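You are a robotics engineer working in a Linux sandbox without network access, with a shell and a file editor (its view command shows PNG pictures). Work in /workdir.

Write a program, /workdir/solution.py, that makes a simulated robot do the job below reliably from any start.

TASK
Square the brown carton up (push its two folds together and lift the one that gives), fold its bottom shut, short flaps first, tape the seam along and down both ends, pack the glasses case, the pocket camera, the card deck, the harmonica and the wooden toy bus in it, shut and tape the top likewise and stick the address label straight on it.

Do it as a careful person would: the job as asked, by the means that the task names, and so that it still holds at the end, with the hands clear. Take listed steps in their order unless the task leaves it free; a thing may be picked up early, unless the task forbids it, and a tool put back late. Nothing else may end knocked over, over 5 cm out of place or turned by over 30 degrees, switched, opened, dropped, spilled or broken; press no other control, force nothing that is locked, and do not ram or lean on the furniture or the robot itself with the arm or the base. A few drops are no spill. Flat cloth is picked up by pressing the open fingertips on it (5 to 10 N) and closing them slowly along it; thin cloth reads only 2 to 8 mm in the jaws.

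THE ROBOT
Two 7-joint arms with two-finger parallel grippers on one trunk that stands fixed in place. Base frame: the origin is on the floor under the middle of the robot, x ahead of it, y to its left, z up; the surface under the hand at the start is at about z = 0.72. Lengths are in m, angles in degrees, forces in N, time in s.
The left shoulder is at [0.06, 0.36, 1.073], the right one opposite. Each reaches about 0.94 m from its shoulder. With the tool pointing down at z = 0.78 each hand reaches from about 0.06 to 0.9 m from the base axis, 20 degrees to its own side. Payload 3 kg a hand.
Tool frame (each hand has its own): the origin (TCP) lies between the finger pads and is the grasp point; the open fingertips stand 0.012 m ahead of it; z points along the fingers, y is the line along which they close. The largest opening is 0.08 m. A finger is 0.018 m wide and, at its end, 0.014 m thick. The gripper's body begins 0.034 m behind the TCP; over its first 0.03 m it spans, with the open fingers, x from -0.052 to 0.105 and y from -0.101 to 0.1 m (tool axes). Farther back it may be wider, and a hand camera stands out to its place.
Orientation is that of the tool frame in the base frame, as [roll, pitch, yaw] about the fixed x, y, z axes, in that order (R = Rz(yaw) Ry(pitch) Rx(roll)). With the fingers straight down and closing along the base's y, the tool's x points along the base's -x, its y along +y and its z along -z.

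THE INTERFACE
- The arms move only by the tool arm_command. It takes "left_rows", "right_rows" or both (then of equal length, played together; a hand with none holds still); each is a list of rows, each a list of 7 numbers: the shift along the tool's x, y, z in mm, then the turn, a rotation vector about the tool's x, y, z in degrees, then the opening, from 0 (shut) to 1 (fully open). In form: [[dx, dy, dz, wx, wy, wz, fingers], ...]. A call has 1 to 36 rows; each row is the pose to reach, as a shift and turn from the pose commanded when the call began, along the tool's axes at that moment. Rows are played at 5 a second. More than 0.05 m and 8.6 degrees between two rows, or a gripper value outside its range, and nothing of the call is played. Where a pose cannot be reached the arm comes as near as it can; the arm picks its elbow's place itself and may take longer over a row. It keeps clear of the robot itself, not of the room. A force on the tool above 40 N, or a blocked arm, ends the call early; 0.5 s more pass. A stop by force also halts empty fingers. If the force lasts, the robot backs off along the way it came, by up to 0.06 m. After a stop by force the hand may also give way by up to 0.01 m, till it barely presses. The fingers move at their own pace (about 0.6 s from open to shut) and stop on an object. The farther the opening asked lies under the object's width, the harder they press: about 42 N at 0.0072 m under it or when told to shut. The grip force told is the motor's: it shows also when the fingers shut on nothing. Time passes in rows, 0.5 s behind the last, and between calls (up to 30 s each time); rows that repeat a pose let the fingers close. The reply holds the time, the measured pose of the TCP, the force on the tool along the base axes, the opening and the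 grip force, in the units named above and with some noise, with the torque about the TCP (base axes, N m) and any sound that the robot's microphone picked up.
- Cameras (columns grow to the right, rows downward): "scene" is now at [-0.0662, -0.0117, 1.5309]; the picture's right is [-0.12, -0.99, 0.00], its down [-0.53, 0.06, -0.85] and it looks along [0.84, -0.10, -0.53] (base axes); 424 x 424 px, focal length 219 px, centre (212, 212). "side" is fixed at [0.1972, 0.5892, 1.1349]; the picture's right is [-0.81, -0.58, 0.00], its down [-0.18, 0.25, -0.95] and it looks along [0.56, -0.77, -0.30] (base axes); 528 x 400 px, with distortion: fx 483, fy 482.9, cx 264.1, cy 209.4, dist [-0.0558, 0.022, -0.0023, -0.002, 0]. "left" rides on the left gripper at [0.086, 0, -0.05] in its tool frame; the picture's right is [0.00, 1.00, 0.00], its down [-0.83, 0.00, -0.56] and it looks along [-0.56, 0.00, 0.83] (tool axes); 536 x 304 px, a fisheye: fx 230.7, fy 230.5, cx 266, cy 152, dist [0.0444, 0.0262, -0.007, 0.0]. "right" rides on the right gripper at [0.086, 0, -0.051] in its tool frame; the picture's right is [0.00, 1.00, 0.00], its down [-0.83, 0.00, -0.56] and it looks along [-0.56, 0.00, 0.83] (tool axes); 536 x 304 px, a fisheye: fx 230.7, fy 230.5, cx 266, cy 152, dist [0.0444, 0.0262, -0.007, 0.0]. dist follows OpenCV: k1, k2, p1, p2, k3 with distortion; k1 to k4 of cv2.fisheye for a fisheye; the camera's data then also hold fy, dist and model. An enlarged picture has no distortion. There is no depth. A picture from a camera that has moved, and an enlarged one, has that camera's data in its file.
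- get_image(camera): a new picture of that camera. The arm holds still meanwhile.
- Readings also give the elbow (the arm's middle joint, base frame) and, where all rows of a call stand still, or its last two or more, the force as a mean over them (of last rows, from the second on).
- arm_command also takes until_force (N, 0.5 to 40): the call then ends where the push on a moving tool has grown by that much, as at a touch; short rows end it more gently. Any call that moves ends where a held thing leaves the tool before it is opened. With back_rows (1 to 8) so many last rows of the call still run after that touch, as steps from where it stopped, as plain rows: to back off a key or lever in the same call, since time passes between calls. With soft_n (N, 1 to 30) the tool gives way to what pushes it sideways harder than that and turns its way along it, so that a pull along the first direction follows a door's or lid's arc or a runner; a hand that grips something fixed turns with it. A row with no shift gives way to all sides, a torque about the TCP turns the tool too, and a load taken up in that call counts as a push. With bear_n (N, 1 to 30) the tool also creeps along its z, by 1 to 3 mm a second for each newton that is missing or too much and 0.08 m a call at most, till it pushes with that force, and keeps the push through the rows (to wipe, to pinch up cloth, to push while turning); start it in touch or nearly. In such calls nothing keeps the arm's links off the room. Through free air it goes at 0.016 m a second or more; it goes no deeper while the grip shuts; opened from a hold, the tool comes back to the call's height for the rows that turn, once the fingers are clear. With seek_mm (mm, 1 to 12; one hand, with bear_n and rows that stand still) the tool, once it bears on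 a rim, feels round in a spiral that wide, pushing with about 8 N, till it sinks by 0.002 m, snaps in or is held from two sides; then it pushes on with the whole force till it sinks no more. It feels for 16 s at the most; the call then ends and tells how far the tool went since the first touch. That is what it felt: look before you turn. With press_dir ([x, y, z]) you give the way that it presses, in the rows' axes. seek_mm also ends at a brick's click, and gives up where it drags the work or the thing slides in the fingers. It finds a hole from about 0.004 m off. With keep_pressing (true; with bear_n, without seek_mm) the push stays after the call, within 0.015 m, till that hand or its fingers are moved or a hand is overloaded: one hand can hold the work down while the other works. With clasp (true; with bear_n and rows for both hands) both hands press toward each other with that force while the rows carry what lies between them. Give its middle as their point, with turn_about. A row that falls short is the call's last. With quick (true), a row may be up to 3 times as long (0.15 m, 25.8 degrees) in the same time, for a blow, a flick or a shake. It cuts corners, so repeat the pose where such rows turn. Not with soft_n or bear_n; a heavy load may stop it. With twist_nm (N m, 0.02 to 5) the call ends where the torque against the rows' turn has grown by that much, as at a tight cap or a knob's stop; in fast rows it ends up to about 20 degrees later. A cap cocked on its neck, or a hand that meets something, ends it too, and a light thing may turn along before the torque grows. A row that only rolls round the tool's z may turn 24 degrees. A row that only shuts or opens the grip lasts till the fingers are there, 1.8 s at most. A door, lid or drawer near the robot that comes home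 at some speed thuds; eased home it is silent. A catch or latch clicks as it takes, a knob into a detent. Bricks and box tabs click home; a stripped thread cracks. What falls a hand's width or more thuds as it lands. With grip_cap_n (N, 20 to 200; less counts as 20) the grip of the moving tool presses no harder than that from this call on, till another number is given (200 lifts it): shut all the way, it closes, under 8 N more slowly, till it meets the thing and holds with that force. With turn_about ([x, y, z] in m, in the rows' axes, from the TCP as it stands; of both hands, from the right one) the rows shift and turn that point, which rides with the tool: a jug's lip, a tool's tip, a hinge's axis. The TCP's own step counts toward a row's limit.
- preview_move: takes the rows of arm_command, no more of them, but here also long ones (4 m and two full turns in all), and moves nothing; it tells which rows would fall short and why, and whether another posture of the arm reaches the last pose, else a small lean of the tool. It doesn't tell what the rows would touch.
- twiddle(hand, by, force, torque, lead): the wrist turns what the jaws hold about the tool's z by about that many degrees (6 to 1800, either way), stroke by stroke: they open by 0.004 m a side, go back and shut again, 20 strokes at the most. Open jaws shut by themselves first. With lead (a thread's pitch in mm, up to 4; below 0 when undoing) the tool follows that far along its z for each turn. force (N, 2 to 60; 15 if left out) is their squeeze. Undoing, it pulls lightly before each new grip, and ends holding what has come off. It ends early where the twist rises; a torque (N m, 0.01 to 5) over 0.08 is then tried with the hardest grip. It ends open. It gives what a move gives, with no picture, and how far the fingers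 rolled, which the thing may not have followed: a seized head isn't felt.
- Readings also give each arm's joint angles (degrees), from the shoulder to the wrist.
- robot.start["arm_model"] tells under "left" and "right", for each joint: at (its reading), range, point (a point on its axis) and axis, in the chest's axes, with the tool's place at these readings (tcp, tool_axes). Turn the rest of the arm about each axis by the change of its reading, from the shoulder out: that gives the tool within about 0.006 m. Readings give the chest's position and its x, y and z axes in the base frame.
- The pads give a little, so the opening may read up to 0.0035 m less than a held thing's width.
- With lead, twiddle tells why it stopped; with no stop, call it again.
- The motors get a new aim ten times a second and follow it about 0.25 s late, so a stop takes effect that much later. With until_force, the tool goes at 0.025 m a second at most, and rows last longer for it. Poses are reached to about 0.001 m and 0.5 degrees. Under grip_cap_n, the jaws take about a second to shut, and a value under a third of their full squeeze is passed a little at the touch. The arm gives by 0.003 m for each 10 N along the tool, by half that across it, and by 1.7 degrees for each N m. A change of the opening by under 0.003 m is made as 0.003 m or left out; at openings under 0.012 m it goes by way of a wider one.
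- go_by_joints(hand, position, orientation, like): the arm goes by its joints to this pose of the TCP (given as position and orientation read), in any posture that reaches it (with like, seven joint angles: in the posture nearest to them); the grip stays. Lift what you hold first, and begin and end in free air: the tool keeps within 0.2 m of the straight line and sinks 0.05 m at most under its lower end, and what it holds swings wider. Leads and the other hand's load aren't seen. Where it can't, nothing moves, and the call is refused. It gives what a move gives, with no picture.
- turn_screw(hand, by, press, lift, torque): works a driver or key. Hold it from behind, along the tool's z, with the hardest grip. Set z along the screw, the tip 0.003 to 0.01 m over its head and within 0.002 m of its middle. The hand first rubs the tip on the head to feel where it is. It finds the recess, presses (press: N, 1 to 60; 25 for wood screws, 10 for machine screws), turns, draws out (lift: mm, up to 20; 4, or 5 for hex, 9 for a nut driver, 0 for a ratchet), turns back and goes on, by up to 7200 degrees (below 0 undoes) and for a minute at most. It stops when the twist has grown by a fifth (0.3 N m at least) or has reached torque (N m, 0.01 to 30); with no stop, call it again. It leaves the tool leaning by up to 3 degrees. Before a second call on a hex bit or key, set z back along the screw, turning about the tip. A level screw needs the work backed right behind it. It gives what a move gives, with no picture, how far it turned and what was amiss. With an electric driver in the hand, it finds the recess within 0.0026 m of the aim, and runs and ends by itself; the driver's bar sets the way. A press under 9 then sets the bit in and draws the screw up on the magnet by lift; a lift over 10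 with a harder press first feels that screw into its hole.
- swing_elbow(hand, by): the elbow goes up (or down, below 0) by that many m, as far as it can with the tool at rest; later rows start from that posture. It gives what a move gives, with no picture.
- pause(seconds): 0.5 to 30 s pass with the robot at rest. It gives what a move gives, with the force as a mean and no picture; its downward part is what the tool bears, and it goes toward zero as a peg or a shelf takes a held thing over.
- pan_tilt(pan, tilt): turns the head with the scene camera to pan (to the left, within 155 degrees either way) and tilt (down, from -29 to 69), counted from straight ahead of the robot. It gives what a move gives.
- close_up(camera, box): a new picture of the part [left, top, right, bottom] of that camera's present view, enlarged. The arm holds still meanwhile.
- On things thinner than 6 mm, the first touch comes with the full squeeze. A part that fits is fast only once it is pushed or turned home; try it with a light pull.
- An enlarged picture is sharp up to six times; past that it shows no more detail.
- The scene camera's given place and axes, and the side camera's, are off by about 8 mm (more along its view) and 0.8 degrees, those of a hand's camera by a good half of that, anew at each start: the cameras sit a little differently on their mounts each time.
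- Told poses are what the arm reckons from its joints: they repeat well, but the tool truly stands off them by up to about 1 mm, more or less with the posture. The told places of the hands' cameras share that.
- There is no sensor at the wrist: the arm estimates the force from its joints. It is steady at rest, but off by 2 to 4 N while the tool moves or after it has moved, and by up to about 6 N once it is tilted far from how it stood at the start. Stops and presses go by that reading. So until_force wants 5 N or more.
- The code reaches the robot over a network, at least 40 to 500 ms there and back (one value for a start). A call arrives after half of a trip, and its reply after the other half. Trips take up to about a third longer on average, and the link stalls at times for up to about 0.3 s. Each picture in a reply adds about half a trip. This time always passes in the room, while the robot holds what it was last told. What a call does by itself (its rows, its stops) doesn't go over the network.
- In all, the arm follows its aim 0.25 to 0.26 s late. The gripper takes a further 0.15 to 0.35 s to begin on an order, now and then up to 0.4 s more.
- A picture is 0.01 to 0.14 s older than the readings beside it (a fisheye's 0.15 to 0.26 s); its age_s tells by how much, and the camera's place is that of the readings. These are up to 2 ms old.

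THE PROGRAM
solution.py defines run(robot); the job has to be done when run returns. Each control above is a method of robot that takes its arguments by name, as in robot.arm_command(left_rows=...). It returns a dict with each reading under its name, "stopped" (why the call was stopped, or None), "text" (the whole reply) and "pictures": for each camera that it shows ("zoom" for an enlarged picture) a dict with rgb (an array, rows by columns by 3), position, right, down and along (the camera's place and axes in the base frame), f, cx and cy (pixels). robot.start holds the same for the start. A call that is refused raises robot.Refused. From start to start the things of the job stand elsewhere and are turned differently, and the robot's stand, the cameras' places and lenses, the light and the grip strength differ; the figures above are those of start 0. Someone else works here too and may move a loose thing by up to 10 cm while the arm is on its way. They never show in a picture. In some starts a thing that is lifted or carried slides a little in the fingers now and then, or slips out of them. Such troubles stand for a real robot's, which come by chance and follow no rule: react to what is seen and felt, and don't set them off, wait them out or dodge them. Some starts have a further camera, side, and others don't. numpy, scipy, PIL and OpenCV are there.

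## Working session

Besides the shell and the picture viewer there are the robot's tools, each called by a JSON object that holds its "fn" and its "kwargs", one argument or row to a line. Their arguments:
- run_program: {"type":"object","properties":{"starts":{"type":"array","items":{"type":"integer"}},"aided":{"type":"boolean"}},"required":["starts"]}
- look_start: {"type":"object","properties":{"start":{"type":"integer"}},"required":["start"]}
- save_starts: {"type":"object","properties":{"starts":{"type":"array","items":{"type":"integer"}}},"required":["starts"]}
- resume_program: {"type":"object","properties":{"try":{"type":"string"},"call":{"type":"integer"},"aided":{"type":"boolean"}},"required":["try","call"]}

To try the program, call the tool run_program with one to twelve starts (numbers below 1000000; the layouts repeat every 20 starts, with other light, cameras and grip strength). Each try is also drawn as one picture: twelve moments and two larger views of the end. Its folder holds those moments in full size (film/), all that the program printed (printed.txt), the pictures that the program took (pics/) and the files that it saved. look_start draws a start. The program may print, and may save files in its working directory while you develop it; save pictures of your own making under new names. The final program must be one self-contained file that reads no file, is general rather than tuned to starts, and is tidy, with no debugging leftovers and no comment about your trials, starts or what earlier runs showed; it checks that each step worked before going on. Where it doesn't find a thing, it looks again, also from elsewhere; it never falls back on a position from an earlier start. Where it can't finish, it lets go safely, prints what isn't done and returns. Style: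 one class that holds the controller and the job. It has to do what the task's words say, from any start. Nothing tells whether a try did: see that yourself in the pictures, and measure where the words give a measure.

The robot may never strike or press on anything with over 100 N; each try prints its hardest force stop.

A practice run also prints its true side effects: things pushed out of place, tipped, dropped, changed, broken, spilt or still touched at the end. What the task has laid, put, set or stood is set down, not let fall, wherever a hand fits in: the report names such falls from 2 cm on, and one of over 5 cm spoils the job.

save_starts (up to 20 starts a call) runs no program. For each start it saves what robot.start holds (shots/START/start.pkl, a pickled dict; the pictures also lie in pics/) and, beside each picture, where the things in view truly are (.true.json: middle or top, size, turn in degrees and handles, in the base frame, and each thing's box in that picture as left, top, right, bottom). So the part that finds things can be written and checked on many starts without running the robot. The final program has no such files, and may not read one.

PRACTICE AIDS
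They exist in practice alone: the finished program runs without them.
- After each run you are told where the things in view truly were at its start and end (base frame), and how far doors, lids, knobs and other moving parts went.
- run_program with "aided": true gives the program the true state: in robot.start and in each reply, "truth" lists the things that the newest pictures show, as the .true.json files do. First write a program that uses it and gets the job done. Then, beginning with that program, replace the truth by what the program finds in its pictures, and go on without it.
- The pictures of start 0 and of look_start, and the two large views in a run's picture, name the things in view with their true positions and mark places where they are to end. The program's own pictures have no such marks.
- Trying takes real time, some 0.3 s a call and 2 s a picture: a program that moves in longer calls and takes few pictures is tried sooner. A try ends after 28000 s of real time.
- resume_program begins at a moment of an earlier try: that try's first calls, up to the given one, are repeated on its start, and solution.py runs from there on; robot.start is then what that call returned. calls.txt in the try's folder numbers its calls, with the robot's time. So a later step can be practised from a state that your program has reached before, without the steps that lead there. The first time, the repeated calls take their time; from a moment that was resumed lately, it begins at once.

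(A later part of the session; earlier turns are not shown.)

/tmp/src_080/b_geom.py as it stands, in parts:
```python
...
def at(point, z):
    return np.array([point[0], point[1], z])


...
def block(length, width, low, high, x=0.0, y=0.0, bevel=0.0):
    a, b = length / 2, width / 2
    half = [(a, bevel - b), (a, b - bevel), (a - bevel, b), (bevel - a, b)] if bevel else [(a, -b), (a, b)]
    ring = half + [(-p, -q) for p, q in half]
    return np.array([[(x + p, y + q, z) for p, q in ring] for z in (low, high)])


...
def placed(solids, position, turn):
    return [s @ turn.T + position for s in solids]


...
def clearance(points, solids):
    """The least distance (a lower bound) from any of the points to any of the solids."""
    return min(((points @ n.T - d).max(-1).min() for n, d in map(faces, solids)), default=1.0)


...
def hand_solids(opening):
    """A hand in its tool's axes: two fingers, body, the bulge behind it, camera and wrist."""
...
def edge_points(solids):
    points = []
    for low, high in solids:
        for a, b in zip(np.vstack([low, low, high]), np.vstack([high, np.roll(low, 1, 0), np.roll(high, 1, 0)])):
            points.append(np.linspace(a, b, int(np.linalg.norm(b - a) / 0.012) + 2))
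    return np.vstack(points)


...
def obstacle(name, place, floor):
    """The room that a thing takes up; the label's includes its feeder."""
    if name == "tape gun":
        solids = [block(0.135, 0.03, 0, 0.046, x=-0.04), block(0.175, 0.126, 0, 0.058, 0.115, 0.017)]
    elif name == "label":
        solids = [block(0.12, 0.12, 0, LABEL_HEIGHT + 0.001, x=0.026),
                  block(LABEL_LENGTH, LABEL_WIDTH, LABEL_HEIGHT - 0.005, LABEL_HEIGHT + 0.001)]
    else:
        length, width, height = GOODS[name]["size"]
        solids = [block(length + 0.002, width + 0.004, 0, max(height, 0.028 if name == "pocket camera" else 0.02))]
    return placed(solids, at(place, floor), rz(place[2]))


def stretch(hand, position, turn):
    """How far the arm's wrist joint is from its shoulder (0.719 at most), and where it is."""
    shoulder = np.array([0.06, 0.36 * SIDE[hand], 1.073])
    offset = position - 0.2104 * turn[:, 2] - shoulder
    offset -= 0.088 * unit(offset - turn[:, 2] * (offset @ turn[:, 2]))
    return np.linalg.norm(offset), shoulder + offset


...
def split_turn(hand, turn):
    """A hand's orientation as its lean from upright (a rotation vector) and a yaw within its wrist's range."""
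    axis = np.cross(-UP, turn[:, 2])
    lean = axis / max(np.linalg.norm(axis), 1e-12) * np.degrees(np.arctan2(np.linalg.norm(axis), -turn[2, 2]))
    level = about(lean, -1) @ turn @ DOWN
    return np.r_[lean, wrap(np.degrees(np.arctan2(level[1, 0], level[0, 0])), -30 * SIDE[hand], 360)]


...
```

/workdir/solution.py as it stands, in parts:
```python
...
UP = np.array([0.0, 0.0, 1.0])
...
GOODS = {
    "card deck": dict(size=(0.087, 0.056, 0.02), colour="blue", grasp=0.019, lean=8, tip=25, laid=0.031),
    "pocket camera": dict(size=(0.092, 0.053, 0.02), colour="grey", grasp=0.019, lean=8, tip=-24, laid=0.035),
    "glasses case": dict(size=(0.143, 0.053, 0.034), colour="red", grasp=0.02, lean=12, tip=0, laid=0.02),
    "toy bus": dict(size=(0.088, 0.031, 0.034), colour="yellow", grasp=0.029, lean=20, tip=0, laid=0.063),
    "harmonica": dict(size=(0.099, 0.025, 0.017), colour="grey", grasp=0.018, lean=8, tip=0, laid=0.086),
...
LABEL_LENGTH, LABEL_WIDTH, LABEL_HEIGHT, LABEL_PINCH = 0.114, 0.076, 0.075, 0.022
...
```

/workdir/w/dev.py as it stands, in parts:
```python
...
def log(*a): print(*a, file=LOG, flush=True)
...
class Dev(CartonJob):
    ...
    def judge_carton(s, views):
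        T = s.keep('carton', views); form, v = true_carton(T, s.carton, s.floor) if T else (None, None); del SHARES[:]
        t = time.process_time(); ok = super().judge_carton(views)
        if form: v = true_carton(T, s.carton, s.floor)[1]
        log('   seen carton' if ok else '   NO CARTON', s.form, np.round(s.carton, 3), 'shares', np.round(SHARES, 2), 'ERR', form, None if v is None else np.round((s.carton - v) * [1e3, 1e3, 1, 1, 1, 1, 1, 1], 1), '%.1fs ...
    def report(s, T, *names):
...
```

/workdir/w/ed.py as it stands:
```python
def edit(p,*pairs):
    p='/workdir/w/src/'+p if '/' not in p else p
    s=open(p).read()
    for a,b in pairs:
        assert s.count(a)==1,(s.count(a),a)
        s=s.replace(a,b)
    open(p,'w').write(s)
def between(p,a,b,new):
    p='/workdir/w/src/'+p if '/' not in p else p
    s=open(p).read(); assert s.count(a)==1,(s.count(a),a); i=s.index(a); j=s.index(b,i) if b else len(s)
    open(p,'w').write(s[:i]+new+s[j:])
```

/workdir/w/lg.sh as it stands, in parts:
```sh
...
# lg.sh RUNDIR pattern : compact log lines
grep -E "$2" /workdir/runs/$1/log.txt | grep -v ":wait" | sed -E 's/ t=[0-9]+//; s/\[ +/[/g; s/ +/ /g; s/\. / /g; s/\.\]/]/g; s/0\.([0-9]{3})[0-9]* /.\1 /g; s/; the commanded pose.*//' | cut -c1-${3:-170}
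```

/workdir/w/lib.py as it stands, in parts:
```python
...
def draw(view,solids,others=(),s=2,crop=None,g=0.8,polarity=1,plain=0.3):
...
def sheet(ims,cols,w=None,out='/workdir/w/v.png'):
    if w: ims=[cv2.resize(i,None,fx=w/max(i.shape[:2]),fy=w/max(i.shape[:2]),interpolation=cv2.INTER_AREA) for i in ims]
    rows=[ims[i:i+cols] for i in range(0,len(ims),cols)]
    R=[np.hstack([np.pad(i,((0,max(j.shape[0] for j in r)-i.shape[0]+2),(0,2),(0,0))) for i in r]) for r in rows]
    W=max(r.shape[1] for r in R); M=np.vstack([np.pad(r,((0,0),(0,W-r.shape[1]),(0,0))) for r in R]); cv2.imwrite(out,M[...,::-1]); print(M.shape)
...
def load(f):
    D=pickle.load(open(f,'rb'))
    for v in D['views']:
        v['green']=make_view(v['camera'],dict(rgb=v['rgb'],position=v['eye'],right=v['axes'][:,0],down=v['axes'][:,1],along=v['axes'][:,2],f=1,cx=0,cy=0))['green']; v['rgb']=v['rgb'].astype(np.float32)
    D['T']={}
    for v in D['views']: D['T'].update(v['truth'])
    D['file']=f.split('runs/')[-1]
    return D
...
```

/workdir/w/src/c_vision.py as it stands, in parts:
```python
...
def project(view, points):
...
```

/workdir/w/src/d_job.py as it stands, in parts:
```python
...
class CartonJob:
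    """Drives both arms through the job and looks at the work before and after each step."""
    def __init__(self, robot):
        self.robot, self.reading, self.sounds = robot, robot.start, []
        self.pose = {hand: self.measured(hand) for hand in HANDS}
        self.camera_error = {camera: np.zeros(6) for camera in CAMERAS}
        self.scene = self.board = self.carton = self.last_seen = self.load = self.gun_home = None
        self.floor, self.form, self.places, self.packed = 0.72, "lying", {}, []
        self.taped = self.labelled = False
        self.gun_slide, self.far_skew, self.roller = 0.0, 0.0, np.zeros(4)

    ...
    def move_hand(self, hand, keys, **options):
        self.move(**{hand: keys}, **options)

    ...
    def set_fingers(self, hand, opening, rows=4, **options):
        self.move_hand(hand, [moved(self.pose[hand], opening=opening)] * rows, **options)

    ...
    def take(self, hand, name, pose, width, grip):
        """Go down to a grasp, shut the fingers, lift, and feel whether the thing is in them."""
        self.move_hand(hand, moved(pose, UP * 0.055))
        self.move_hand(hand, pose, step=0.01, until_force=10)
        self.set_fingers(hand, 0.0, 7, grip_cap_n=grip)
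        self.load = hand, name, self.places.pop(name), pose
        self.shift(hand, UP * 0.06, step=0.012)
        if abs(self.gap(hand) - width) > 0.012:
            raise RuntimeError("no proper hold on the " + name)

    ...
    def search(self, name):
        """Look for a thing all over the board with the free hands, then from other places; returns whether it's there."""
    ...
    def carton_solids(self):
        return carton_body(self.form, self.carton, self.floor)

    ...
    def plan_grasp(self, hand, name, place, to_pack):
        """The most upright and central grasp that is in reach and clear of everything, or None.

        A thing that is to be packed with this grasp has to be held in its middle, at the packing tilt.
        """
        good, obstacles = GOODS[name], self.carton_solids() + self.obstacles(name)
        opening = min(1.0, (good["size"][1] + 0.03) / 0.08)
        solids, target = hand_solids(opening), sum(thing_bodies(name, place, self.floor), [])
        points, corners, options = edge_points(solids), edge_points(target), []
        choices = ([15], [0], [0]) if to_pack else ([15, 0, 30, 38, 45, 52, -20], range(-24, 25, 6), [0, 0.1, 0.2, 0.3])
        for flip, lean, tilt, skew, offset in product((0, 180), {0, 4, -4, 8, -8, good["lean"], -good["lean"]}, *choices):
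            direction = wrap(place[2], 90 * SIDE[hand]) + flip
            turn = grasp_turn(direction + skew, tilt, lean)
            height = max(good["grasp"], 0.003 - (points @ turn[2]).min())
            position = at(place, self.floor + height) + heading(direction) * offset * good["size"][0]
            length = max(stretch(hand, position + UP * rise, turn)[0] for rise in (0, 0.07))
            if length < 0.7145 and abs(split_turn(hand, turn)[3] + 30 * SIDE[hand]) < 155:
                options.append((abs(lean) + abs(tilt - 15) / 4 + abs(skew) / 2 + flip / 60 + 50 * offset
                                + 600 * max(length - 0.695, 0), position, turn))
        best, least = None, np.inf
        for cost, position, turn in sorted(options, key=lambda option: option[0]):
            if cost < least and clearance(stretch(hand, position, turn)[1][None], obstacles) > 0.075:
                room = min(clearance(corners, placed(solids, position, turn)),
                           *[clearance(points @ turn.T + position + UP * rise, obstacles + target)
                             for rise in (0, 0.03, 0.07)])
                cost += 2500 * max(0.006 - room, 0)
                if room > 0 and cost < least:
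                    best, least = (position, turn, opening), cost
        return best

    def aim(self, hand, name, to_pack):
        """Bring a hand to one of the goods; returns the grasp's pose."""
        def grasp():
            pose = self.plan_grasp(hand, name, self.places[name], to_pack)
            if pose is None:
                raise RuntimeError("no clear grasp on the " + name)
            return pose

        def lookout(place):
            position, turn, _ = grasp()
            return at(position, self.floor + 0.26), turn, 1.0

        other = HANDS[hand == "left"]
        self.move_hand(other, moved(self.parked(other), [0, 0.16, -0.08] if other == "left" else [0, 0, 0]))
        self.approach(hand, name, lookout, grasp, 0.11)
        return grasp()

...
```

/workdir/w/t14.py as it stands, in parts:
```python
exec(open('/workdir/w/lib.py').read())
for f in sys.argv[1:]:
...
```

{"fn": "run_program", "kwargs": {
  "starts": [3,8,22],
  "aided": true
}}

```text
start 3: the program ran to its end; ended at 1250 s after 531 calls; force stops 0; side effects: none; picture: runs/081_start3/film.png
truly, at the start (base frame, m): brown carton middle [0.719, -0.141, 0.731], turned -92.0 degrees; glasses case middle [0.893, 0.082, 0.746], turned -92.0 degrees; brown carton inside top [0.675, -0.139, 0.812], turned -92.0 degrees; pocket camera middle [0.796, 0.161, 0.743], turned -92.0 degrees; card deck middle [0.791, 0.04, 0.738], turned -92.0 degrees; harmonica middle [0.683, 0.09, 0.739], turned -92.0 degrees; wooden toy bus middle [0.695, -0.495, 0.746], turned -92.0 degrees; address label middle [0.825, -0.51, 0.804], turned -92.0 degrees; brown carton back bottom flap middle [0.622, -0.297, 0.74], turned to 0.0 degrees (shut 90.0, open 0.0); brown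 carton right bottom flap middle [0.624, -0.328, 0.734], turned to -0.0 degrees (shut 90.0, open 0.0); brown carton back wall middle [0.713, -0.301, 0.74], turned to 178.0 degrees (shut 90.0, open 0.0); brown carton front bottom flap middle [0.628, -0.138, 0.731], turned to 0.0 degrees (shut 90.0, open 0.0); brown carton left bottom flap middle [0.633, -0.108, 0.737], turned to 0.0 degrees (shut 90.0, open 0.0); green work board middle [0.745, -0.242, 0.724], turned -92.0 degrees; brown carton left wall middle [0.72, -0.111, 0.737], turned to 2.0 degrees (shut 90.0, open 0.0); brown carton back top flap middle [0.804, -0.304, 0.74], turned to 0.0 degrees (shut 90.0, open 0.0)
truly, at the end (base frame, m): brown carton middle [0.658, -0.266, 0.781], turned 156.0 degrees; glasses case middle [0.693, -0.191, 0.749], turned 66.0 degrees; brown carton inside top [0.692, -0.191, 0.737], turned 156.0 degrees; pocket camera middle [0.621, -0.153, 0.75], turned 64.0 degrees; card deck middle [0.769, -0.221, 0.746], turned 65.0 degrees; harmonica middle [0.693, -0.19, 0.81], turned 66.0 degrees; wooden toy bus middle [0.694, -0.192, 0.783], turned 67.0 degrees; address label middle [0.675, -0.14, 0.834], turned -115.0 degrees; red tape gun middle [0.728, -0.638, 0.758], turned -5.0 degrees; top bedroom chest drawer middle [0.15, -0.771, 1.037], slid to 0.0 (shut 0.0, open 0.313)
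truly, parts that move: brown carton back bottom flap turns from 90 (shut) to 0 (open) degrees: 0 at the start, 0 to 90.3 on the way, 90 at the end; brown carton right bottom flap turns from 90 (shut) to 0 (open) degrees: -0 at the start, -0 to 143.8 on the way, 89.7 at the end; brown carton back wall turns from 90 (shut) to 0 (open) degrees: 178 at the start, 45.8 to 178 on the way, 88.9 at the end; brown carton front bottom flap turns from 90 (shut) to 0 (open) degrees: 0 at the start, -2.7 to 90.3 on the way, 90 at the end; brown carton left bottom flap turns from 90 (shut) to 0 (open) degrees: 0 at the start, 0 to 146.3 on the way, 89.7 at the end; brown carton left wall turns from 90 (shut) to 0 (open) degrees: 2 at the start, 2 to 98.9 on the way, 91.1 at the end; brown carton back top flap turns from 90 (shut) to 0 (open) degrees: 0 at the start, -71.3 to 90.3 on the way, 90.2 at the end; top bedroom chest drawer slides from 0 (shut) to 313 (open) mm: 0 at the start, 0 to 0 on the way, 0 at the end
The carton is packed, taped and labelled.

start 8: the program ran to its end; ended at 946 s after 464 calls; force stops 0; side effects: none; picture: runs/081_start8/film.png
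truly, at the start (base frame, m): brown carton middle [0.705, -0.11, 0.731], turned -90.0 degrees; glasses case middle [0.87, 0.12, 0.746], turned -90.0 degrees; brown carton inside top [0.66, -0.11, 0.812], turned -90.0 degrees; pocket camera middle [0.77, 0.195, 0.743], turned -90.0 degrees; card deck middle [0.77, 0.074, 0.738], turned -90.0 degrees; harmonica middle [0.66, 0.12, 0.739], turned -90.0 degrees; wooden toy bus middle [0.695, -0.465, 0.746], turned -90.0 degrees; address label middle [0.825, -0.475, 0.804], turned -90.0 degrees; brown carton back bottom flap middle [0.614, -0.27, 0.74], turned to 0.0 degrees (shut 90.0, open 0.0); small soap dish middle [0.785, 0.43, 0.732], turned -90.0 degrees; brown carton right bottom flap middle [0.617, -0.3, 0.734], turned to -0.0 degrees (shut 90.0, open 0.0); brown carton back wall middle [0.705, -0.27, 0.74], turned to 178.0 degrees (shut 90.0, open 0.0); shampoo bottle middle [0.89, 0.435, 0.764], turned -90.0 degrees; round guest soap middle [0.775, 0.51, 0.73], turned -90.0 degrees; brown carton front bottom flap middle [0.614, -0.11, 0.731], turned to 0.0 degrees (shut 90.0, open 0.0); brown carton left bottom flap middle [0.618, -0.08, 0.737], turned to 0.0 degrees (shut 90.0, open 0.0)
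truly, at the end (base frame, m): brown carton middle [0.605, -0.219, 0.781], turned 92.0 degrees; glasses case middle [0.687, -0.218, 0.749], turned 2.0 degrees; brown carton inside top [0.687, -0.215, 0.737], turned 92.0 degrees; pocket camera middle [0.682, -0.136, 0.75], turned 0.0 degrees; card deck middle [0.693, -0.3, 0.746], turned 1.0 degrees; harmonica middle [0.66, 0.12, 0.739], turned -90.0 degrees; wooden toy bus middle [0.674, -0.528, 0.746], turned -89.0 degrees; address label middle [0.825, -0.475, 0.804], turned -90.0 degrees; brown carton right top flap middle [0.682, -0.106, 0.869], turned to -0.8 degrees (shut 90.0, open 0.0); brown carton left top flap middle [0.692, -0.33, 0.869], turned to -0.0 degrees (shut 90.0, open 0.0); brown carton front top flap middle [0.581, -0.22, 0.865], turned to -35.5 degrees (shut 90.0, open 0.0); brown carton right wall middle [0.682, -0.107, 0.781], turned to 92.1 degrees (shut 90.0, open 0.0); brown carton left wall middle [0.692, -0.33, 0.781], turned to 92.1 degrees (shut 90.0, open 0.0); brown carton back top flap middle [0.792, -0.217, 0.865], turned to -35.5 degrees (shut 90.0, open 0.0); brown carton right bottom flap middle [0.682, -0.147, 0.734], turned to 89.7 degrees (shut 90.0, open 0.0); brown carton left bottom flap middle [0.691, -0.289, 0.734], turned to 89.7 degrees (shut 90.0, open 0.0)
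truly, parts that move: brown carton back bottom flap turns from 90 (shut) to 0 (open) degrees: 0 at the start, 0 to 90.3 on the way, 90 at the end; brown carton right bottom flap turns from 90 (shut) to 0 (open) degrees: -0 at the start, -0 to 143.9 on the way, 89.7 at the end; brown carton back wall turns from 90 (shut) to 0 (open) degrees: 178 at the start, 45.2 to 178 on the way, 87.9 at the end; brown carton front bottom flap turns from 90 (shut) to 0 (open) degrees: 0 at the start, -2.7 to 90.3 on the way, 90 at the end; brown carton left bottom flap turns from 90 (shut) to 0 (open) degrees: 0 at the start, 0 to 144.5 on the way, 89.7 at the end; brown carton back top flap turns from 90 (shut) to 0 (open) degrees: 0 at the start, -69.5 to 2.2 on the way, -35.5 at the end; top bedroom chest drawer slides from 0 (shut) to 313 (open) mm: 0 at the start, 0 to 0 on the way, 0 at the end; brown carton left wall turns from 90 (shut) to 0 (open) degrees: 2 at the start, 2 to 134.8 on the way, 92.1 at the end
Trying again: stopped in row 6 (right hand): the force on the tool changed by as much as was asked; the commanded pose now lies on the row's line, as far along as the tool got
Trying again: stopped in row 6 (right hand): the force on the tool changed by as much as was asked; the commanded pose now lies on the row's line, as far along as the tool got
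Trying again: stopped in row 6 (right hand): the force on the tool changed by as much as was asked; the commanded pose now lies on the row's line, as far along as the tool got
Trying again: stopped in row 6 (right hand): the force on the tool changed by as much as was asked; the commanded pose now lies on the row's line, as far along as the tool got
Trying again: stopped in row 6 (right hand): the force on the tool changed by as much as was asked; the commanded pose now lies on the row's line, as far along as the tool got
Trying again: stopped in row 6 (right hand): the force on the tool changed by as much as was asked; the commanded pose now lies on the row's line, as far along as the tool got
Gave up (stopped in row 6 (right hand): the force on the tool changed by as much as was asked; the commanded pose now lies on the row's line, as far along as the tool got). Not done: pack the toy bus; pack the harmonica; fold the short top flaps; turn it for taping; fold the long top flaps; tape the top; stick the label on; take the hands away.

start 22: the program ran to its end; ended at 1161 s after 554 calls; force stops 0; side effects: none; picture: runs/081_start22/film.png
truly, at the start (base frame, m): brown carton middle [0.711, -0.132, 0.731], turned -91.0 degrees; glasses case middle [0.881, 0.093, 0.746], turned -91.0 degrees; brown carton inside top [0.666, -0.131, 0.812], turned -91.0 degrees; pocket camera middle [0.783, 0.171, 0.743], turned -91.0 degrees; card deck middle [0.78, 0.05, 0.738], turned -91.0 degrees; harmonica middle [0.671, 0.099, 0.739], turned -91.0 degrees; wooden toy bus middle [0.692, -0.487, 0.746], turned -91.0 degrees; address label middle [0.821, -0.5, 0.804], turned -91.0 degrees; brown carton back bottom flap middle [0.615, -0.29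, 0.74], turned to 0.0 degrees (shut 90.0, open 0.0); brown carton front bottom flap middle [0.619, -0.13, 0.731], turned to 0.0 degrees (shut 90.0, open 0.0); brown carton left bottom flap middle [0.624, -0.1, 0.737], turned to 0.0 degrees (shut 90.0, open 0.0); brown carton back wall middle [0.707, -0.292, 0.74], turned to 178.0 degrees (shut 90.0, open 0.0); brown carton left wall middle [0.711, -0.102, 0.737], turned to 2.0 degrees (shut 90.0, open 0.0); green work board middle [0.738, -0.233, 0.724], turned -91.0 degrees; brown carton back top flap middle [0.798, -0.294, 0.74], turned to 0.0 degrees (shut 90.0, open 0.0)
truly, at the end (base frame, m): brown carton middle [0.658, -0.266, 0.781], turned 155.0 degrees; glasses case middle [0.693, -0.189, 0.749], turned 64.0 degrees; brown carton inside top [0.693, -0.192, 0.737], turned 155.0 degrees; pocket camera middle [0.625, -0.15, 0.75], turned 62.0 degrees; card deck middle [0.768, -0.225, 0.746], turned 64.0 degrees; harmonica middle [0.694, -0.189, 0.81], turned 62.0 degrees; wooden toy bus middle [0.695, -0.19, 0.783], turned 64.0 degrees; address label middle [0.681, -0.14, 0.834], turned -116.0 degrees; red tape gun middle [0.727, -0.628, 0.758], turned -5.0 degrees; top bedroom chest drawer middle [0.15, -0.771, 1.037], slid to 0.0 (shut 0.0, open 0.313)
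truly, parts that move: brown carton back bottom flap turns from 90 (shut) to 0 (open) degrees: 0 at the start, 0 to 90.3 on the way, 90 at the end; brown carton front bottom flap turns from 90 (shut) to 0 (open) degrees: 0 at the start, -2.7 to 90.3 on the way, 90 at the end; brown carton left bottom flap turns from 90 (shut) to 0 (open) degrees: 0 at the start, 0 to 143.3 on the way, 89.7 at the end; brown carton back wall turns from 90 (shut) to 0 (open) degrees: 178 at the start, 45.4 to 178 on the way, 89.8 at the end; brown carton left wall turns from 90 (shut) to 0 (open) degrees: 2 at the start, 2 to 100.7 on the way, 90.2 at the end; brown carton back top flap turns from 90 (shut) to 0 (open) degrees: 0 at the start, -69.8 to 90.3 on the way, 90.2 at the end; top bedroom chest drawer slides from 0 (shut) to 313 (open) mm: 0 at the start, 0 to 0 on the way, 0 at the end; brown carton right bottom flap turns from 90 (shut) to 0 (open) degrees: -0 at the start, -0 to 143.6 on the way, 89.7 at the end
The carton is packed, taped and labelled.
```

```bash
cd /workdir; cat > w/sum.py <<'EOF'
#!/usr/bin/env python
"""sum.py run dirs: compact summary of the logs"""
import sys,re,numpy as np
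for d in sys.argv[1:]:
    L=open(d+'/log.txt').read().split('\n'); print('##',d.split('/')[-1]); st=''; E=[]; F={}; sh=[]; big=[]
    for l in L:
        if l.startswith('====='): st=l.split()[1]
        m=re.search(r'ERR (?:\w+ )?\[(.*?)\]',l); e=np.array(m.group(1).split(),float) if m else None
        short=lambda l:re.sub(r'\s+',' ',re.sub(r'; the commanded.*','',l)).replace('[ ','[').replace(' ]',']')
        if 'seen carton' in l:
            s=np.array(re.search(r'shares \[(.*?)\]',l).group(1).split(),float); sh.append(s.max())
            if e is not None:
                E.append(abs(e))
                if abs(e[:2]).max()>4.5 or abs(e[2:4]).max()>3 or abs(e[4:]).max()>8: print(' ',st,'carton err',e,s)
        elif 'found' in l and e is not None:
            if abs(e[:2]).max()>(12 if 'label' in l else 5) or abs(e[2])>5: print(' ',st,short(l)[:110])
        elif re.search('TROUBLE|NOT FOUND|NO CARTON|REFUSED|Error|TAPE|LABEL|truth label|inside .* False',l): print(' ',st,short(l)[:170])
        for m in re.finditer(r'\|(\w) p\[.*?\] F\[(.*?)\]',l):
            f=np.linalg.norm(np.array(m.group(2).split(),float))
            if f>30: big.append('%s:%s:%d'%(l.split()[0],l.split()[1],f))
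        if '##' in l and re.search('thud|crack|short by|left the tool',l): print(' ',st,l.split()[0],l.split()[1],short(l.split('##')[1])[:120])
    print('  carton maxerr',np.round(np.max(E,0),1) if E else None,'min share %.2f'%min(sh+[9]),'big F',big[:6])
EOF
python w/sum.py runs/081_*; grep -E "calib|floor" runs/081_*/log.txt | cut -c1-150; awk '/===== 13/,0' runs/081_start8/log.txt | grep -v wait | sed -E 's/ +/ /g' | cut -c1-170 | sed -n 1,22p
```

```text
## 081_start22
  6  TAPE True [0.75 0.78 0.8 0.8 0.84 0.23 0.87] rrrrrrrrrrrrs
  18  TAPE True [0.76 0.79 0.83 0.85 0.87 0.26 0.31] rrrrrrrrrrrrrs
  19  found tape gun [0.6807 -0.6487 0.5647] ERR [3. -8. 5.6] 
  19  LABEL True [1. 1. 1. 0. 0. 0. 1. 1. 1. 0.04 0.09 0.33]
  19  truth label [0.681, -0.14, 0.834] yaw -116.0 tilt 0 [0.833, 0.834]
  carton maxerr [2.  3.1 0.7 0.8 2.4 2.1 1.7 3.1] min share 0.69 big F ['34:push_folds:36', '34:push_folds:33']
## 081_start3
  5 carton err [-1.   5.4 -1.2  1.6  0.4  0.   0.6  0. ] [0.69 0.69 0.66]
  6  TAPE True [0.73 0.77 0.79 0.81 0.87 0.31 0.94] rrrrrrrrrrrrs
  12  NOT FOUND harmonica [0.681 0.0897 87.4793] ERR [-2. -0.3 -0.5] truth {'name': 'harmonica', 'centre': [0.683, 0.09, 0.739], 'size': [0.1, 0.027, 0.02], 'yaw': -92.0, 'til
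  18  TAPE True [0.76 0.8 0.83 0.83 0.88 0.31 0.35] rrrrrrrrrrrrs
  19  found tape gun [0.682 -0.6571 0.3229] ERR [3.3 -6.4 5.3] 
  19  LABEL True [1. 1. 1. 0. 0. 0. 1. 1. 1. 0. 0. 0.08]
  19  truth label [0.675, -0.14, 0.834] yaw -115.0 tilt 0 [0.833, 0.834]
  carton maxerr [1.9 5.4 1.2 2.6 3.  2.5 2.4 1.8] min share 0.69 big F ['33:push_folds:32', '33:push_folds:31']
## 081_start8
  6  TAPE True [0.72 0.77 0.76 0.8 0.87 0.27 0.96] rrrrrrrrrrrrs
  13  TROUBLE 13 RuntimeError("stopped in row 6 (right hand): the force on the tool changed by as much as was asked
  13  TROUBLE 13 RuntimeError("stopped in row 6 (right hand): the force on the tool changed by as much as was asked
  13  TROUBLE 13 RuntimeError("stopped in row 6 (right hand): the force on the tool changed by as much as was asked
  13  TROUBLE 13 RuntimeError("stopped in row 6 (right hand): the force on the tool changed by as much as was asked
  13  TROUBLE 13 RuntimeError("stopped in row 6 (right hand): the force on the tool changed by as much as was asked
  13  TROUBLE 13 RuntimeError("stopped in row 6 (right hand): the force on the tool changed by as much as was asked
  13  TROUBLE 13 RuntimeError(RuntimeError("stopped in row 6 (right hand): the force on the tool changed by as much as was asked
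  carton maxerr [1.  2.4 0.6 2.5 1.5 2.5 2.6 2.7] min share 0.74 big F ['33:push_folds:33', '33:push_folds:34']
runs/081_start22/log.txt:   calibration share 0.88
runs/081_start22/log.txt:   floor 0.7297 board [ 0.7383 -0.2324 -1.6856  0.3771  0.9382] carton [ 0.7097 -0.2102 -1.6971] 17.3s
runs/081_start22/log.txt:   floor 0.7297 -> 0.7297
runs/081_start3/log.txt:   calibration share 0.88
runs/081_start3/log.txt:   floor 0.7287 board [ 0.7446 -0.2407 -2.2638  0.3776  0.9377] carton [ 0.7163 -0.219  -2.2884] 17.1s
runs/081_start3/log.txt:   floor 0.7287 -> 0.7288
runs/081_start8/log.txt:   calibration share 0.90
runs/081_start8/log.txt:   floor 0.7292 board [ 0.7347 -0.2096 -0.0237  0.378   0.9374] carton [ 0.7055 -0.1897 -0.0302] 17.3s
runs/081_start8/log.txt:   floor 0.7292 -> 0.7292
===== 13 pack the toy bus calls 323
324 aim t=721 |l p[0.5404 0.4384 1.0207] F[-1. -2. 4.] g0.0800 q20,-8,-29,134,-4,52,-35
325 approach t=723 |r p[ 0.674 -0.5273 0.9884] F[0. 0. 0.] g0.0800 q-11,18,0,107,-18,51,-92
327 get_image right
 found toy bus [ 0.6737 -0.5272 90.5843] ERR [ 0.7 0.8 -0.4] 
 found tape gun [ 0.6833 -0.62 -0.4693] ERR [-0.7 1. -0.5] 
328 approach t=727 |r p[ 0.6733 -0.5139 0.8665] F[ 1. -0. -0.] g0.0611 q-10,29,-1,110,-22,39,-84
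330 get_image right
 found toy bus [ 0.6727 -0.5251 91.0128] ERR [-0.3 2.9 0. ] 
 found toy bus [ 0.673 -0.5273 91.1679] ERR [0. 0.7 0.2] 
331 take t=730 |r p[ 0.6724 -0.5288 0.8128] F[0. 0. 1.] g0.0611 q-11,35,-2,109,-24,33,-84
332 take t=733 |r p[ 0.6731 -0.5281 0.7714] F[ 1. -0. 0.] g0.0611 q-10,40,-3,107,-25,29,-82 ## stopped in row 6 (right hand): the force on the tool changed by as much as 
 TROUBLE 13 RuntimeError("stopped in row 6 (right hand): the force on the tool changed by as much as was asked; the commanded pose now lies on the row's line, as far alon
334 back_off t=736 |l p[0.5398 0.4394 1.0205] F[-0. -1. 5.] g0.0800 q20,-8,-29,134,-4,52,-36
335 back_off t=737 |l p[0.5394 0.4391 1.0607] F[-1. 0. 5.] g0.0800 q20,-11,-28,131,-6,58,-34
336 back_off t=739 |l p[0.5395 0.439 1.0607] F[-1. 0. 5.] g0.0800 q20,-11,-28,131,-6,58,-34
338 back_off t=741 |r p[ 0.6732 -0.5282 0.7714] F[ 1. 0. -0.] g0.0710 q-10,40,-3,107,-25,29,-82
339 back_off t=743 |r p[ 0.6724 -0.5178 0.8092] F[ 1. -0. -1.] g0.0710 q-10,35,-2,109,-24,33,-82
340 back_off t=746 |r p[ 0.6729 -0.5172 0.9725] F[1. 0. 0.] g0.0710 q-11,19,0,109,-19,49,-89
341 see_carton t=749 |l p[ 0.6643 -0.0495 1.0146] F[-1. 0. 5.] g0.0800 q38,36,-5,74,3,69,-58 |r p[ 0.6676 -0.3875 1.0123] F[ 1. -2. 0.] g0.0800 q-10,13,8,109,-2,56,-91
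343 get_image left
344 get_image right
```

View /workdir/runs/081_start8/film.png

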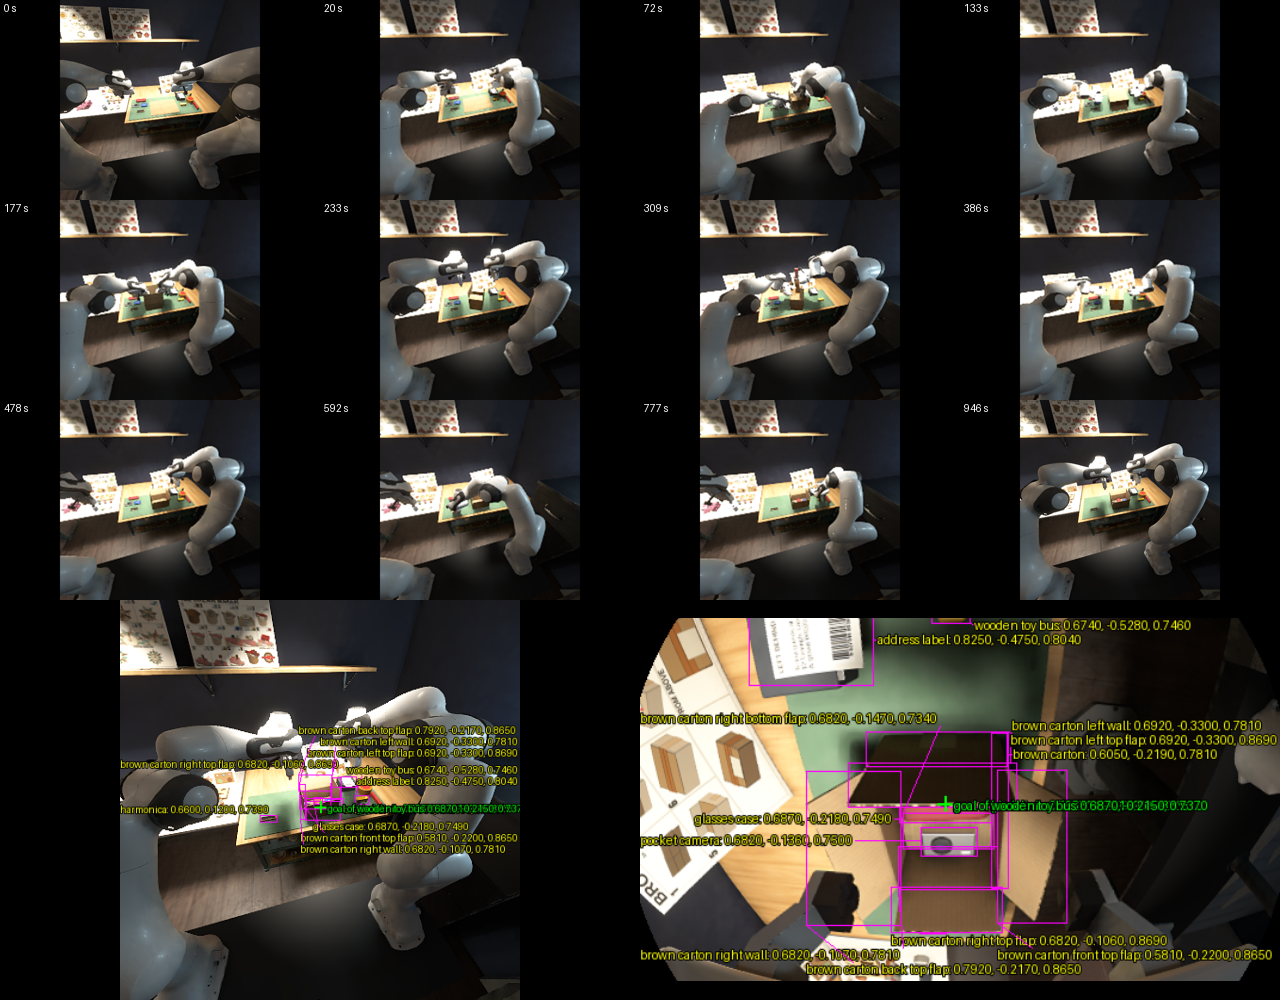

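```bash
cd /workdir; cat > /tmp/g.py <<'EOF'
exec(open('/workdir/w/lib.py').read())
F=[f for f in sorted(glob.glob('/workdir/runs/081_start8/v*_find.pkl')) if pickle.load(open(f,'rb'))['name']=='toy bus' and pickle.load(open(f,'rb'))['stage']==13]
D=load(F[2]); j=CartonJob.__new__(CartonJob); j.__dict__.update({k:D[k] for k in('floor','form','carton','places','board')})
p=j.plan_grasp('right','toy bus',j.places['toy bus'],True); print(p[0],split_turn('right',p[1]),p[2])
H=placed(hand_solids(p[2]),*p[:2])
for n in('tape gun','label'):
    print(n,j.places[n],[[round(clearance(edge_points([h]),[o]),3) for h in H] for o in obstacle(n,j.places[n],j.floor)])
print('wrist',stretch('right',*p[:2]), 'to carton',[round(clearance(edge_points([h]),j.carton_solids()),3) for h in H])
ims=[]
for v in D['views']: ims.append(draw(v,[obstacle('tape gun',j.places['tape gun'],j.floor),obstacle('label',j.places['label'],j.floor),H[:2]],s=1.5))
sheet(ims,2)
EOF
OMP_NUM_THREADS=1 python /tmp/g.py; grep -n "^ *33[0-3]" runs/081_start8/calls.txt | cut -c1-300
```

```text
[ 0.6727 -0.5251  0.7582] [-14.9977  -0.2651   0.      91.0128] 0.7625
tape gun [ 0.6833 -0.62   -0.4693] [[np.float64(0.068), np.float64(0.066), np.float64(0.065), np.float64(0.11), np.float64(0.04), np.float64(0.092)], [np.float64(0.003), np.float64(0.069), np.float64(0.01), np.float64(0.045), np.float64(0.028), np.float64(0.069)]]
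label [ 0.8248 -0.4743 -0.0708] [[np.float64(0.063), np.float64(0.148), np.float64(0.018), np.float64(0.094), np.float64(0.094), np.float64(0.073)], [np.float64(0.04), np.float64(0.125), np.float64(0.001), np.float64(0.071), np.float64(0.072), np.float64(0.052)]]
wrist (np.float64(0.5461470238560929), array([ 0.5845, -0.46  ,  0.9582])) to carton [np.float64(0.175), np.float64(0.173), np.float64(0.142), np.float64(0.12), np.float64(0.183), np.float64(0.085)]
(458, 1612, 3)
330:330 728.1 s get_image
331:331 729.9 s arm_command
332:332 732.6 s arm_command
333:333 733.8 s pause
```

View /workdir/w/v.png

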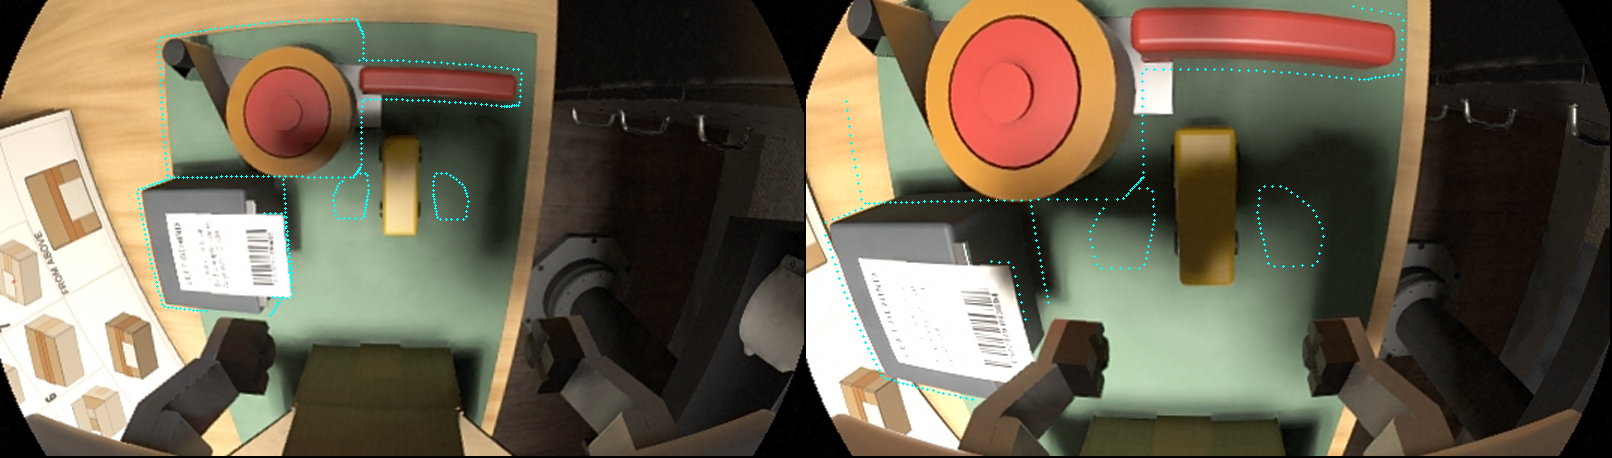

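```bash
cd /workdir; cat > /tmp/g.py <<'EOF'
exec(open('/workdir/w/lib.py').read())
F=[f for f in sorted(glob.glob('/workdir/runs/081_start8/v*_find.pkl')) if pickle.load(open(f,'rb'))['name']=='toy bus' and pickle.load(open(f,'rb'))['stage']==13]
D=load(F[2]); ims=[]
for v in D['views']:
    p,R,o=v['hands']['right']; s=3; im=cv2.resize((255*(v['rgb']/255)**.6).astype(np.uint8),None,fx=s,fy=s,interpolation=cv2.INTER_CUBIC)
    for y in np.arange(0,.101,.01):
        for z in np.arange(-.04,.0121,.01):
            q=(project(v,p+R@[.009,y,z])+.5)*s; cv2.circle(im,(int(q[0]),int(q[1])),4 if abs(y-.05)<1e-4 or abs(z)<1e-4 else 2,(0,255,255),-1)
    for P in edge_points(placed(hand_solids(o)[:3],p,R)):
        q=(project(v,P)+.5)*s; cv2.circle(im,(int(q[0]),int(q[1])),2,(255,0,255),-1)
    ims.append(im[540:,760:]); print(o)
sheet(ims,2)
EOF
OMP_NUM_THREADS=1 python /tmp/g.py
```

```text
1.0
0.76375
(374, 1700, 3)
```

View /workdir/w/v.png

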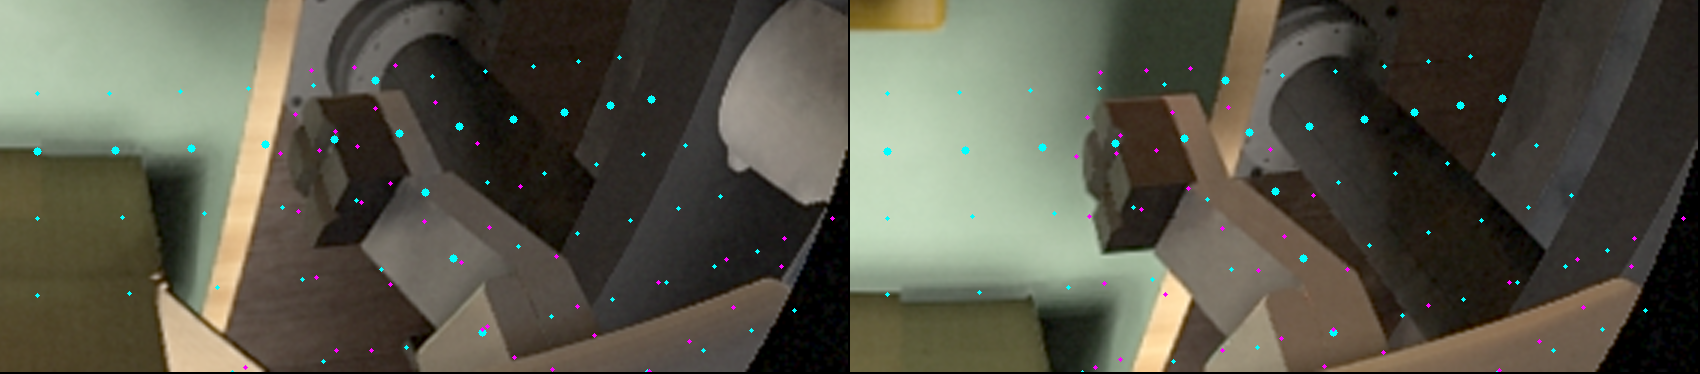

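```bash
cd /workdir; for d in runs/081_* runs/076_start{0,2,5}; do echo $d $(stat -c '%y' $d/solution.py $d/state_00.pkl $d/log.txt $d/film.png $d/calls.txt| cut -c12-19); done; cat > /tmp/e1.py <<'EOF'
exec(open('/workdir/w/ed.py').read())
J='d_job.py'
edit('b_geom.py',('''        solids = [block(0.135, 0.03, 0, 0.046, x=-0.04), block(0.175, 0.126, 0, 0.058, 0.115, 0.017)]
''','''        solids = [block(0.135, 0.03, 0, 0.046, x=-0.04), block(0.03, 0.05, 0, 0.058, 0.022, 0.014),
                  block(0.11, 0.11, 0, 0.058, 0.0835, 0.0273, bevel=0.031), block(0.13, 0.085, 0, 0.058, 0.14, -0.008)]
'''),('''block(LABEL_LENGTH, LABEL_WIDTH, LABEL_HEIGHT - 0.005, LABEL_HEIGHT + 0.001)]''','''block(LABEL_LENGTH + 0.006, LABEL_WIDTH + 0.012, LABEL_HEIGHT - 0.012, LABEL_HEIGHT + 0.002)]'''))
between(J,'        best, least = None, np.inf\n','    def aim(','''        best, least = None, np.inf
        for cost, position, turn in sorted(options, key=lambda option: option[0]):
            cost += 30 * sum(np.linalg.norm(position - p) < 0.012 and np.allclose(turn, axes, atol=0.1)
                             for p, axes, _ in self.stopped_grasps)
            if cost < least and clearance(stretch(hand, position, turn)[1][None], obstacles) > 0.075:
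                def room(part, things):
                    return min(clearance(edge_points(part) @ turn.T + position + UP * rise, things) for rise in (0, 0.03, 0.07))

                fingers = min(clearance(corners, placed(solids, position, turn)), room(solids[:2], obstacles + target))
                body = room(solids[2:], obstacles)
                cost += 2500 * (max(0.006 - fingers, 0) + max(0.012 - body, 0))
                if min(fingers, body - 0.003) > 0 and cost < least:
                    best, least = (position, turn, opening), cost
        return best

''')
edit(J,('''        self.move_hand(hand, pose, step=0.01, until_force=10)
        self.set_fingers(hand, 0.0, 7, grip_cap_n=grip)
''','''        self.stopped_grasps.append(pose)
        self.move_hand(hand, pose, step=0.01, until_force=10)
        self.stopped_grasps.pop()
        self.set_fingers(hand, 0.0, 7, grip_cap_n=grip)
'''),('''        self.floor, self.form, self.places, self.packed = 0.72, "lying", {}, []
''','''        self.floor, self.form, self.places, self.packed, self.stopped_grasps = 0.72, "lying", {}, [], []
'''))
EOF
python /tmp/e1.py; cat > w/t15.py <<'EOF'
exec(open('/workdir/w/lib.py').read())
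for f in sys.argv[1:]:
    D=pickle.load(open(f,'rb'))
    if len(D['views'])!=2 or D['name'] not in GOODS: continue
    j=CartonJob.__new__(CartonJob); j.__dict__.update({k:D[k] for k in('floor','form','carton','places','board')}); j.stopped_grasps=[]; n=D['name']; t=time.process_time()
    h='right'; p=j.plan_grasp(h,n,j.places[n],True)
    if p is None: h='left'; p=j.plan_grasp(h,n,j.places[n],False)
    print(f[5:22],n,h,None if p is None else (np.round(p[0]-at(j.places[n],j.floor),3),np.round(split_turn(h,p[1])),round(stretch(h,*p[:2])[0],3)),'%.1fs'%(time.process_time()-t))
EOF
OMP_NUM_THREADS=1 python w/t15.py runs/081_*/v*_find.pkl | sed 's/array//g;s/np.float64//' | awk '!s[$1 $2 $3 $4]++' | cut -c1-130
```

```text
runs/081_start22 10:30:31 10:30:32 11:11:27 00:00:00 00:00:00
runs/081_start3 10:30:31 10:30:32 11:13:46 00:00:00 00:00:00
runs/081_start8 10:30:31 10:30:32 10:58:48 00:00:00 00:00:00
runs/076_start0 04:07:50 04:07:51 04:33:16 00:00:00 00:00:00
runs/076_start2 04:07:35 04:07:36 04:35:12 00:00:00 00:00:00
runs/076_start5 04:07:53 04:07:54 04:17:54 00:00:00 00:00:00
081_start22/v022_ card deck left (([0.   , 0.   , 0.019]), ([-15.,   0.,   0.,  88.]), (0.691)) 0.2s
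081_start22/v027_ card deck right (([0.   , 0.   , 0.019]), ([ 15.,   2.,  -0., -81.]), (0.596)) 0.0s
081_start22/v034_ pocket camera left (([0.   , 0.   , 0.019]), ([-15.,   0.,   0.,  88.]), (0.662)) 0.3s
081_start22/v038_ pocket camera right (([0.   , 0.   , 0.019]), ([ 15.,   3.,  -0., -78.]), (0.592)) 0.0s
081_start22/v044_ glasses case left (([0.   , 0.   , 0.029]), ([-26., -19.,   0., 103.]), (0.714)) 0.4s
081_start22/v048_ glasses case right (([0.   , 0.   , 0.021]), ([ 15.,  -4.,   0., -91.]), (0.577)) 0.1s
081_start22/v054_ toy bus right (([0.   , 0.   , 0.032]), ([ 15., -20.,   0., -89.]), (0.522)) 0.2s
081_start22/v059_ harmonica right (([0.   , 0.   , 0.018]), ([ 15.,  -0.,   0., -92.]), (0.658)) 0.0s
081_start3/v022_f card deck left (([0.   , 0.   , 0.021]), ([-15.,  -3.,   0.,  87.]), (0.692)) 0.2s
081_start3/v027_f card deck right (([0.   , 0.   , 0.019]), ([ 15.,   2.,  -0., -81.]), (0.599)) 0.0s
081_start3/v034_f pocket camera left (([0.   , 0.   , 0.019]), ([-15.,   1.,   0.,  88.]), (0.676)) 0.2s
081_start3/v038_f pocket camera right (([0.   , 0.   , 0.019]), ([ 15.,   3.,  -0., -79.]), (0.596)) 0.0s
081_start3/v044_f glasses case left (([0.001, 0.029, 0.029]), ([-39., -25.,   0., 107.]), (0.712)) 0.3s
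081_start3/v048_f glasses case right (([0.  , 0.  , 0.02]), ([ 15.,  -1.,   0., -93.]), (0.592)) 0.0s
081_start3/v054_f toy bus right (([0.   , 0.   , 0.032]), ([ 15., -20.,   0., -89.]), (0.527)) 0.2s
081_start3/v059_f harmonica right (([0.   , 0.   , 0.018]), ([ 15.,  -1.,   0., -92.]), (0.661)) 0.0s
081_start8/v022_f card deck right (([0.   , 0.   , 0.025]), ([ 15.,  -8.,   0., -89.]), (0.71)) 0.0s
081_start8/v029_f pocket camera left (([0.   , 0.   , 0.019]), ([-15.,   0.,   0.,  90.]), (0.644)) 0.2s
081_start8/v033_f pocket camera right (([0.   , 0.   , 0.025]), ([ 16.,  -5.,   0., -79.]), (0.57)) 0.1s
081_start8/v039_f glasses case left (([0.   , 0.   , 0.029]), ([-27., -17.,   0.,  99.]), (0.702)) 0.4s
081_start8/v043_f glasses case right (([0.  , 0.  , 0.02]), ([ 15.,   1.,  -0., -86.]), (0.588)) 0.2s
081_start8/v049_f toy bus right (([0.   , 0.   , 0.032]), ([-15., -20.,   0.,  88.]), (0.497)) 0.2s
081_start8/v054_f toy bus right (([0.   , 0.   , 0.032]), ([-15., -20.,   0.,  88.]), (0.497)) 0.2s
081_start8/v059_f toy bus right (([0.   , 0.   , 0.032]), ([-15., -20.,   0.,  89.]), (0.497)) 0.2s
081_start8/v064_f toy bus right (([0.   , 0.   , 0.032]), ([-15., -20.,   0.,  88.]), (0.497)) 0.2s
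081_start8/v069_f toy bus right (([0.   , 0.   , 0.032]), ([-15., -20.,   0.,  88.]), (0.498)) 0.2s
081_start8/v074_f toy bus right (([0.   , 0.   , 0.032]), ([-15., -20.,   0.,  88.]), (0.497)) 0.2s
```

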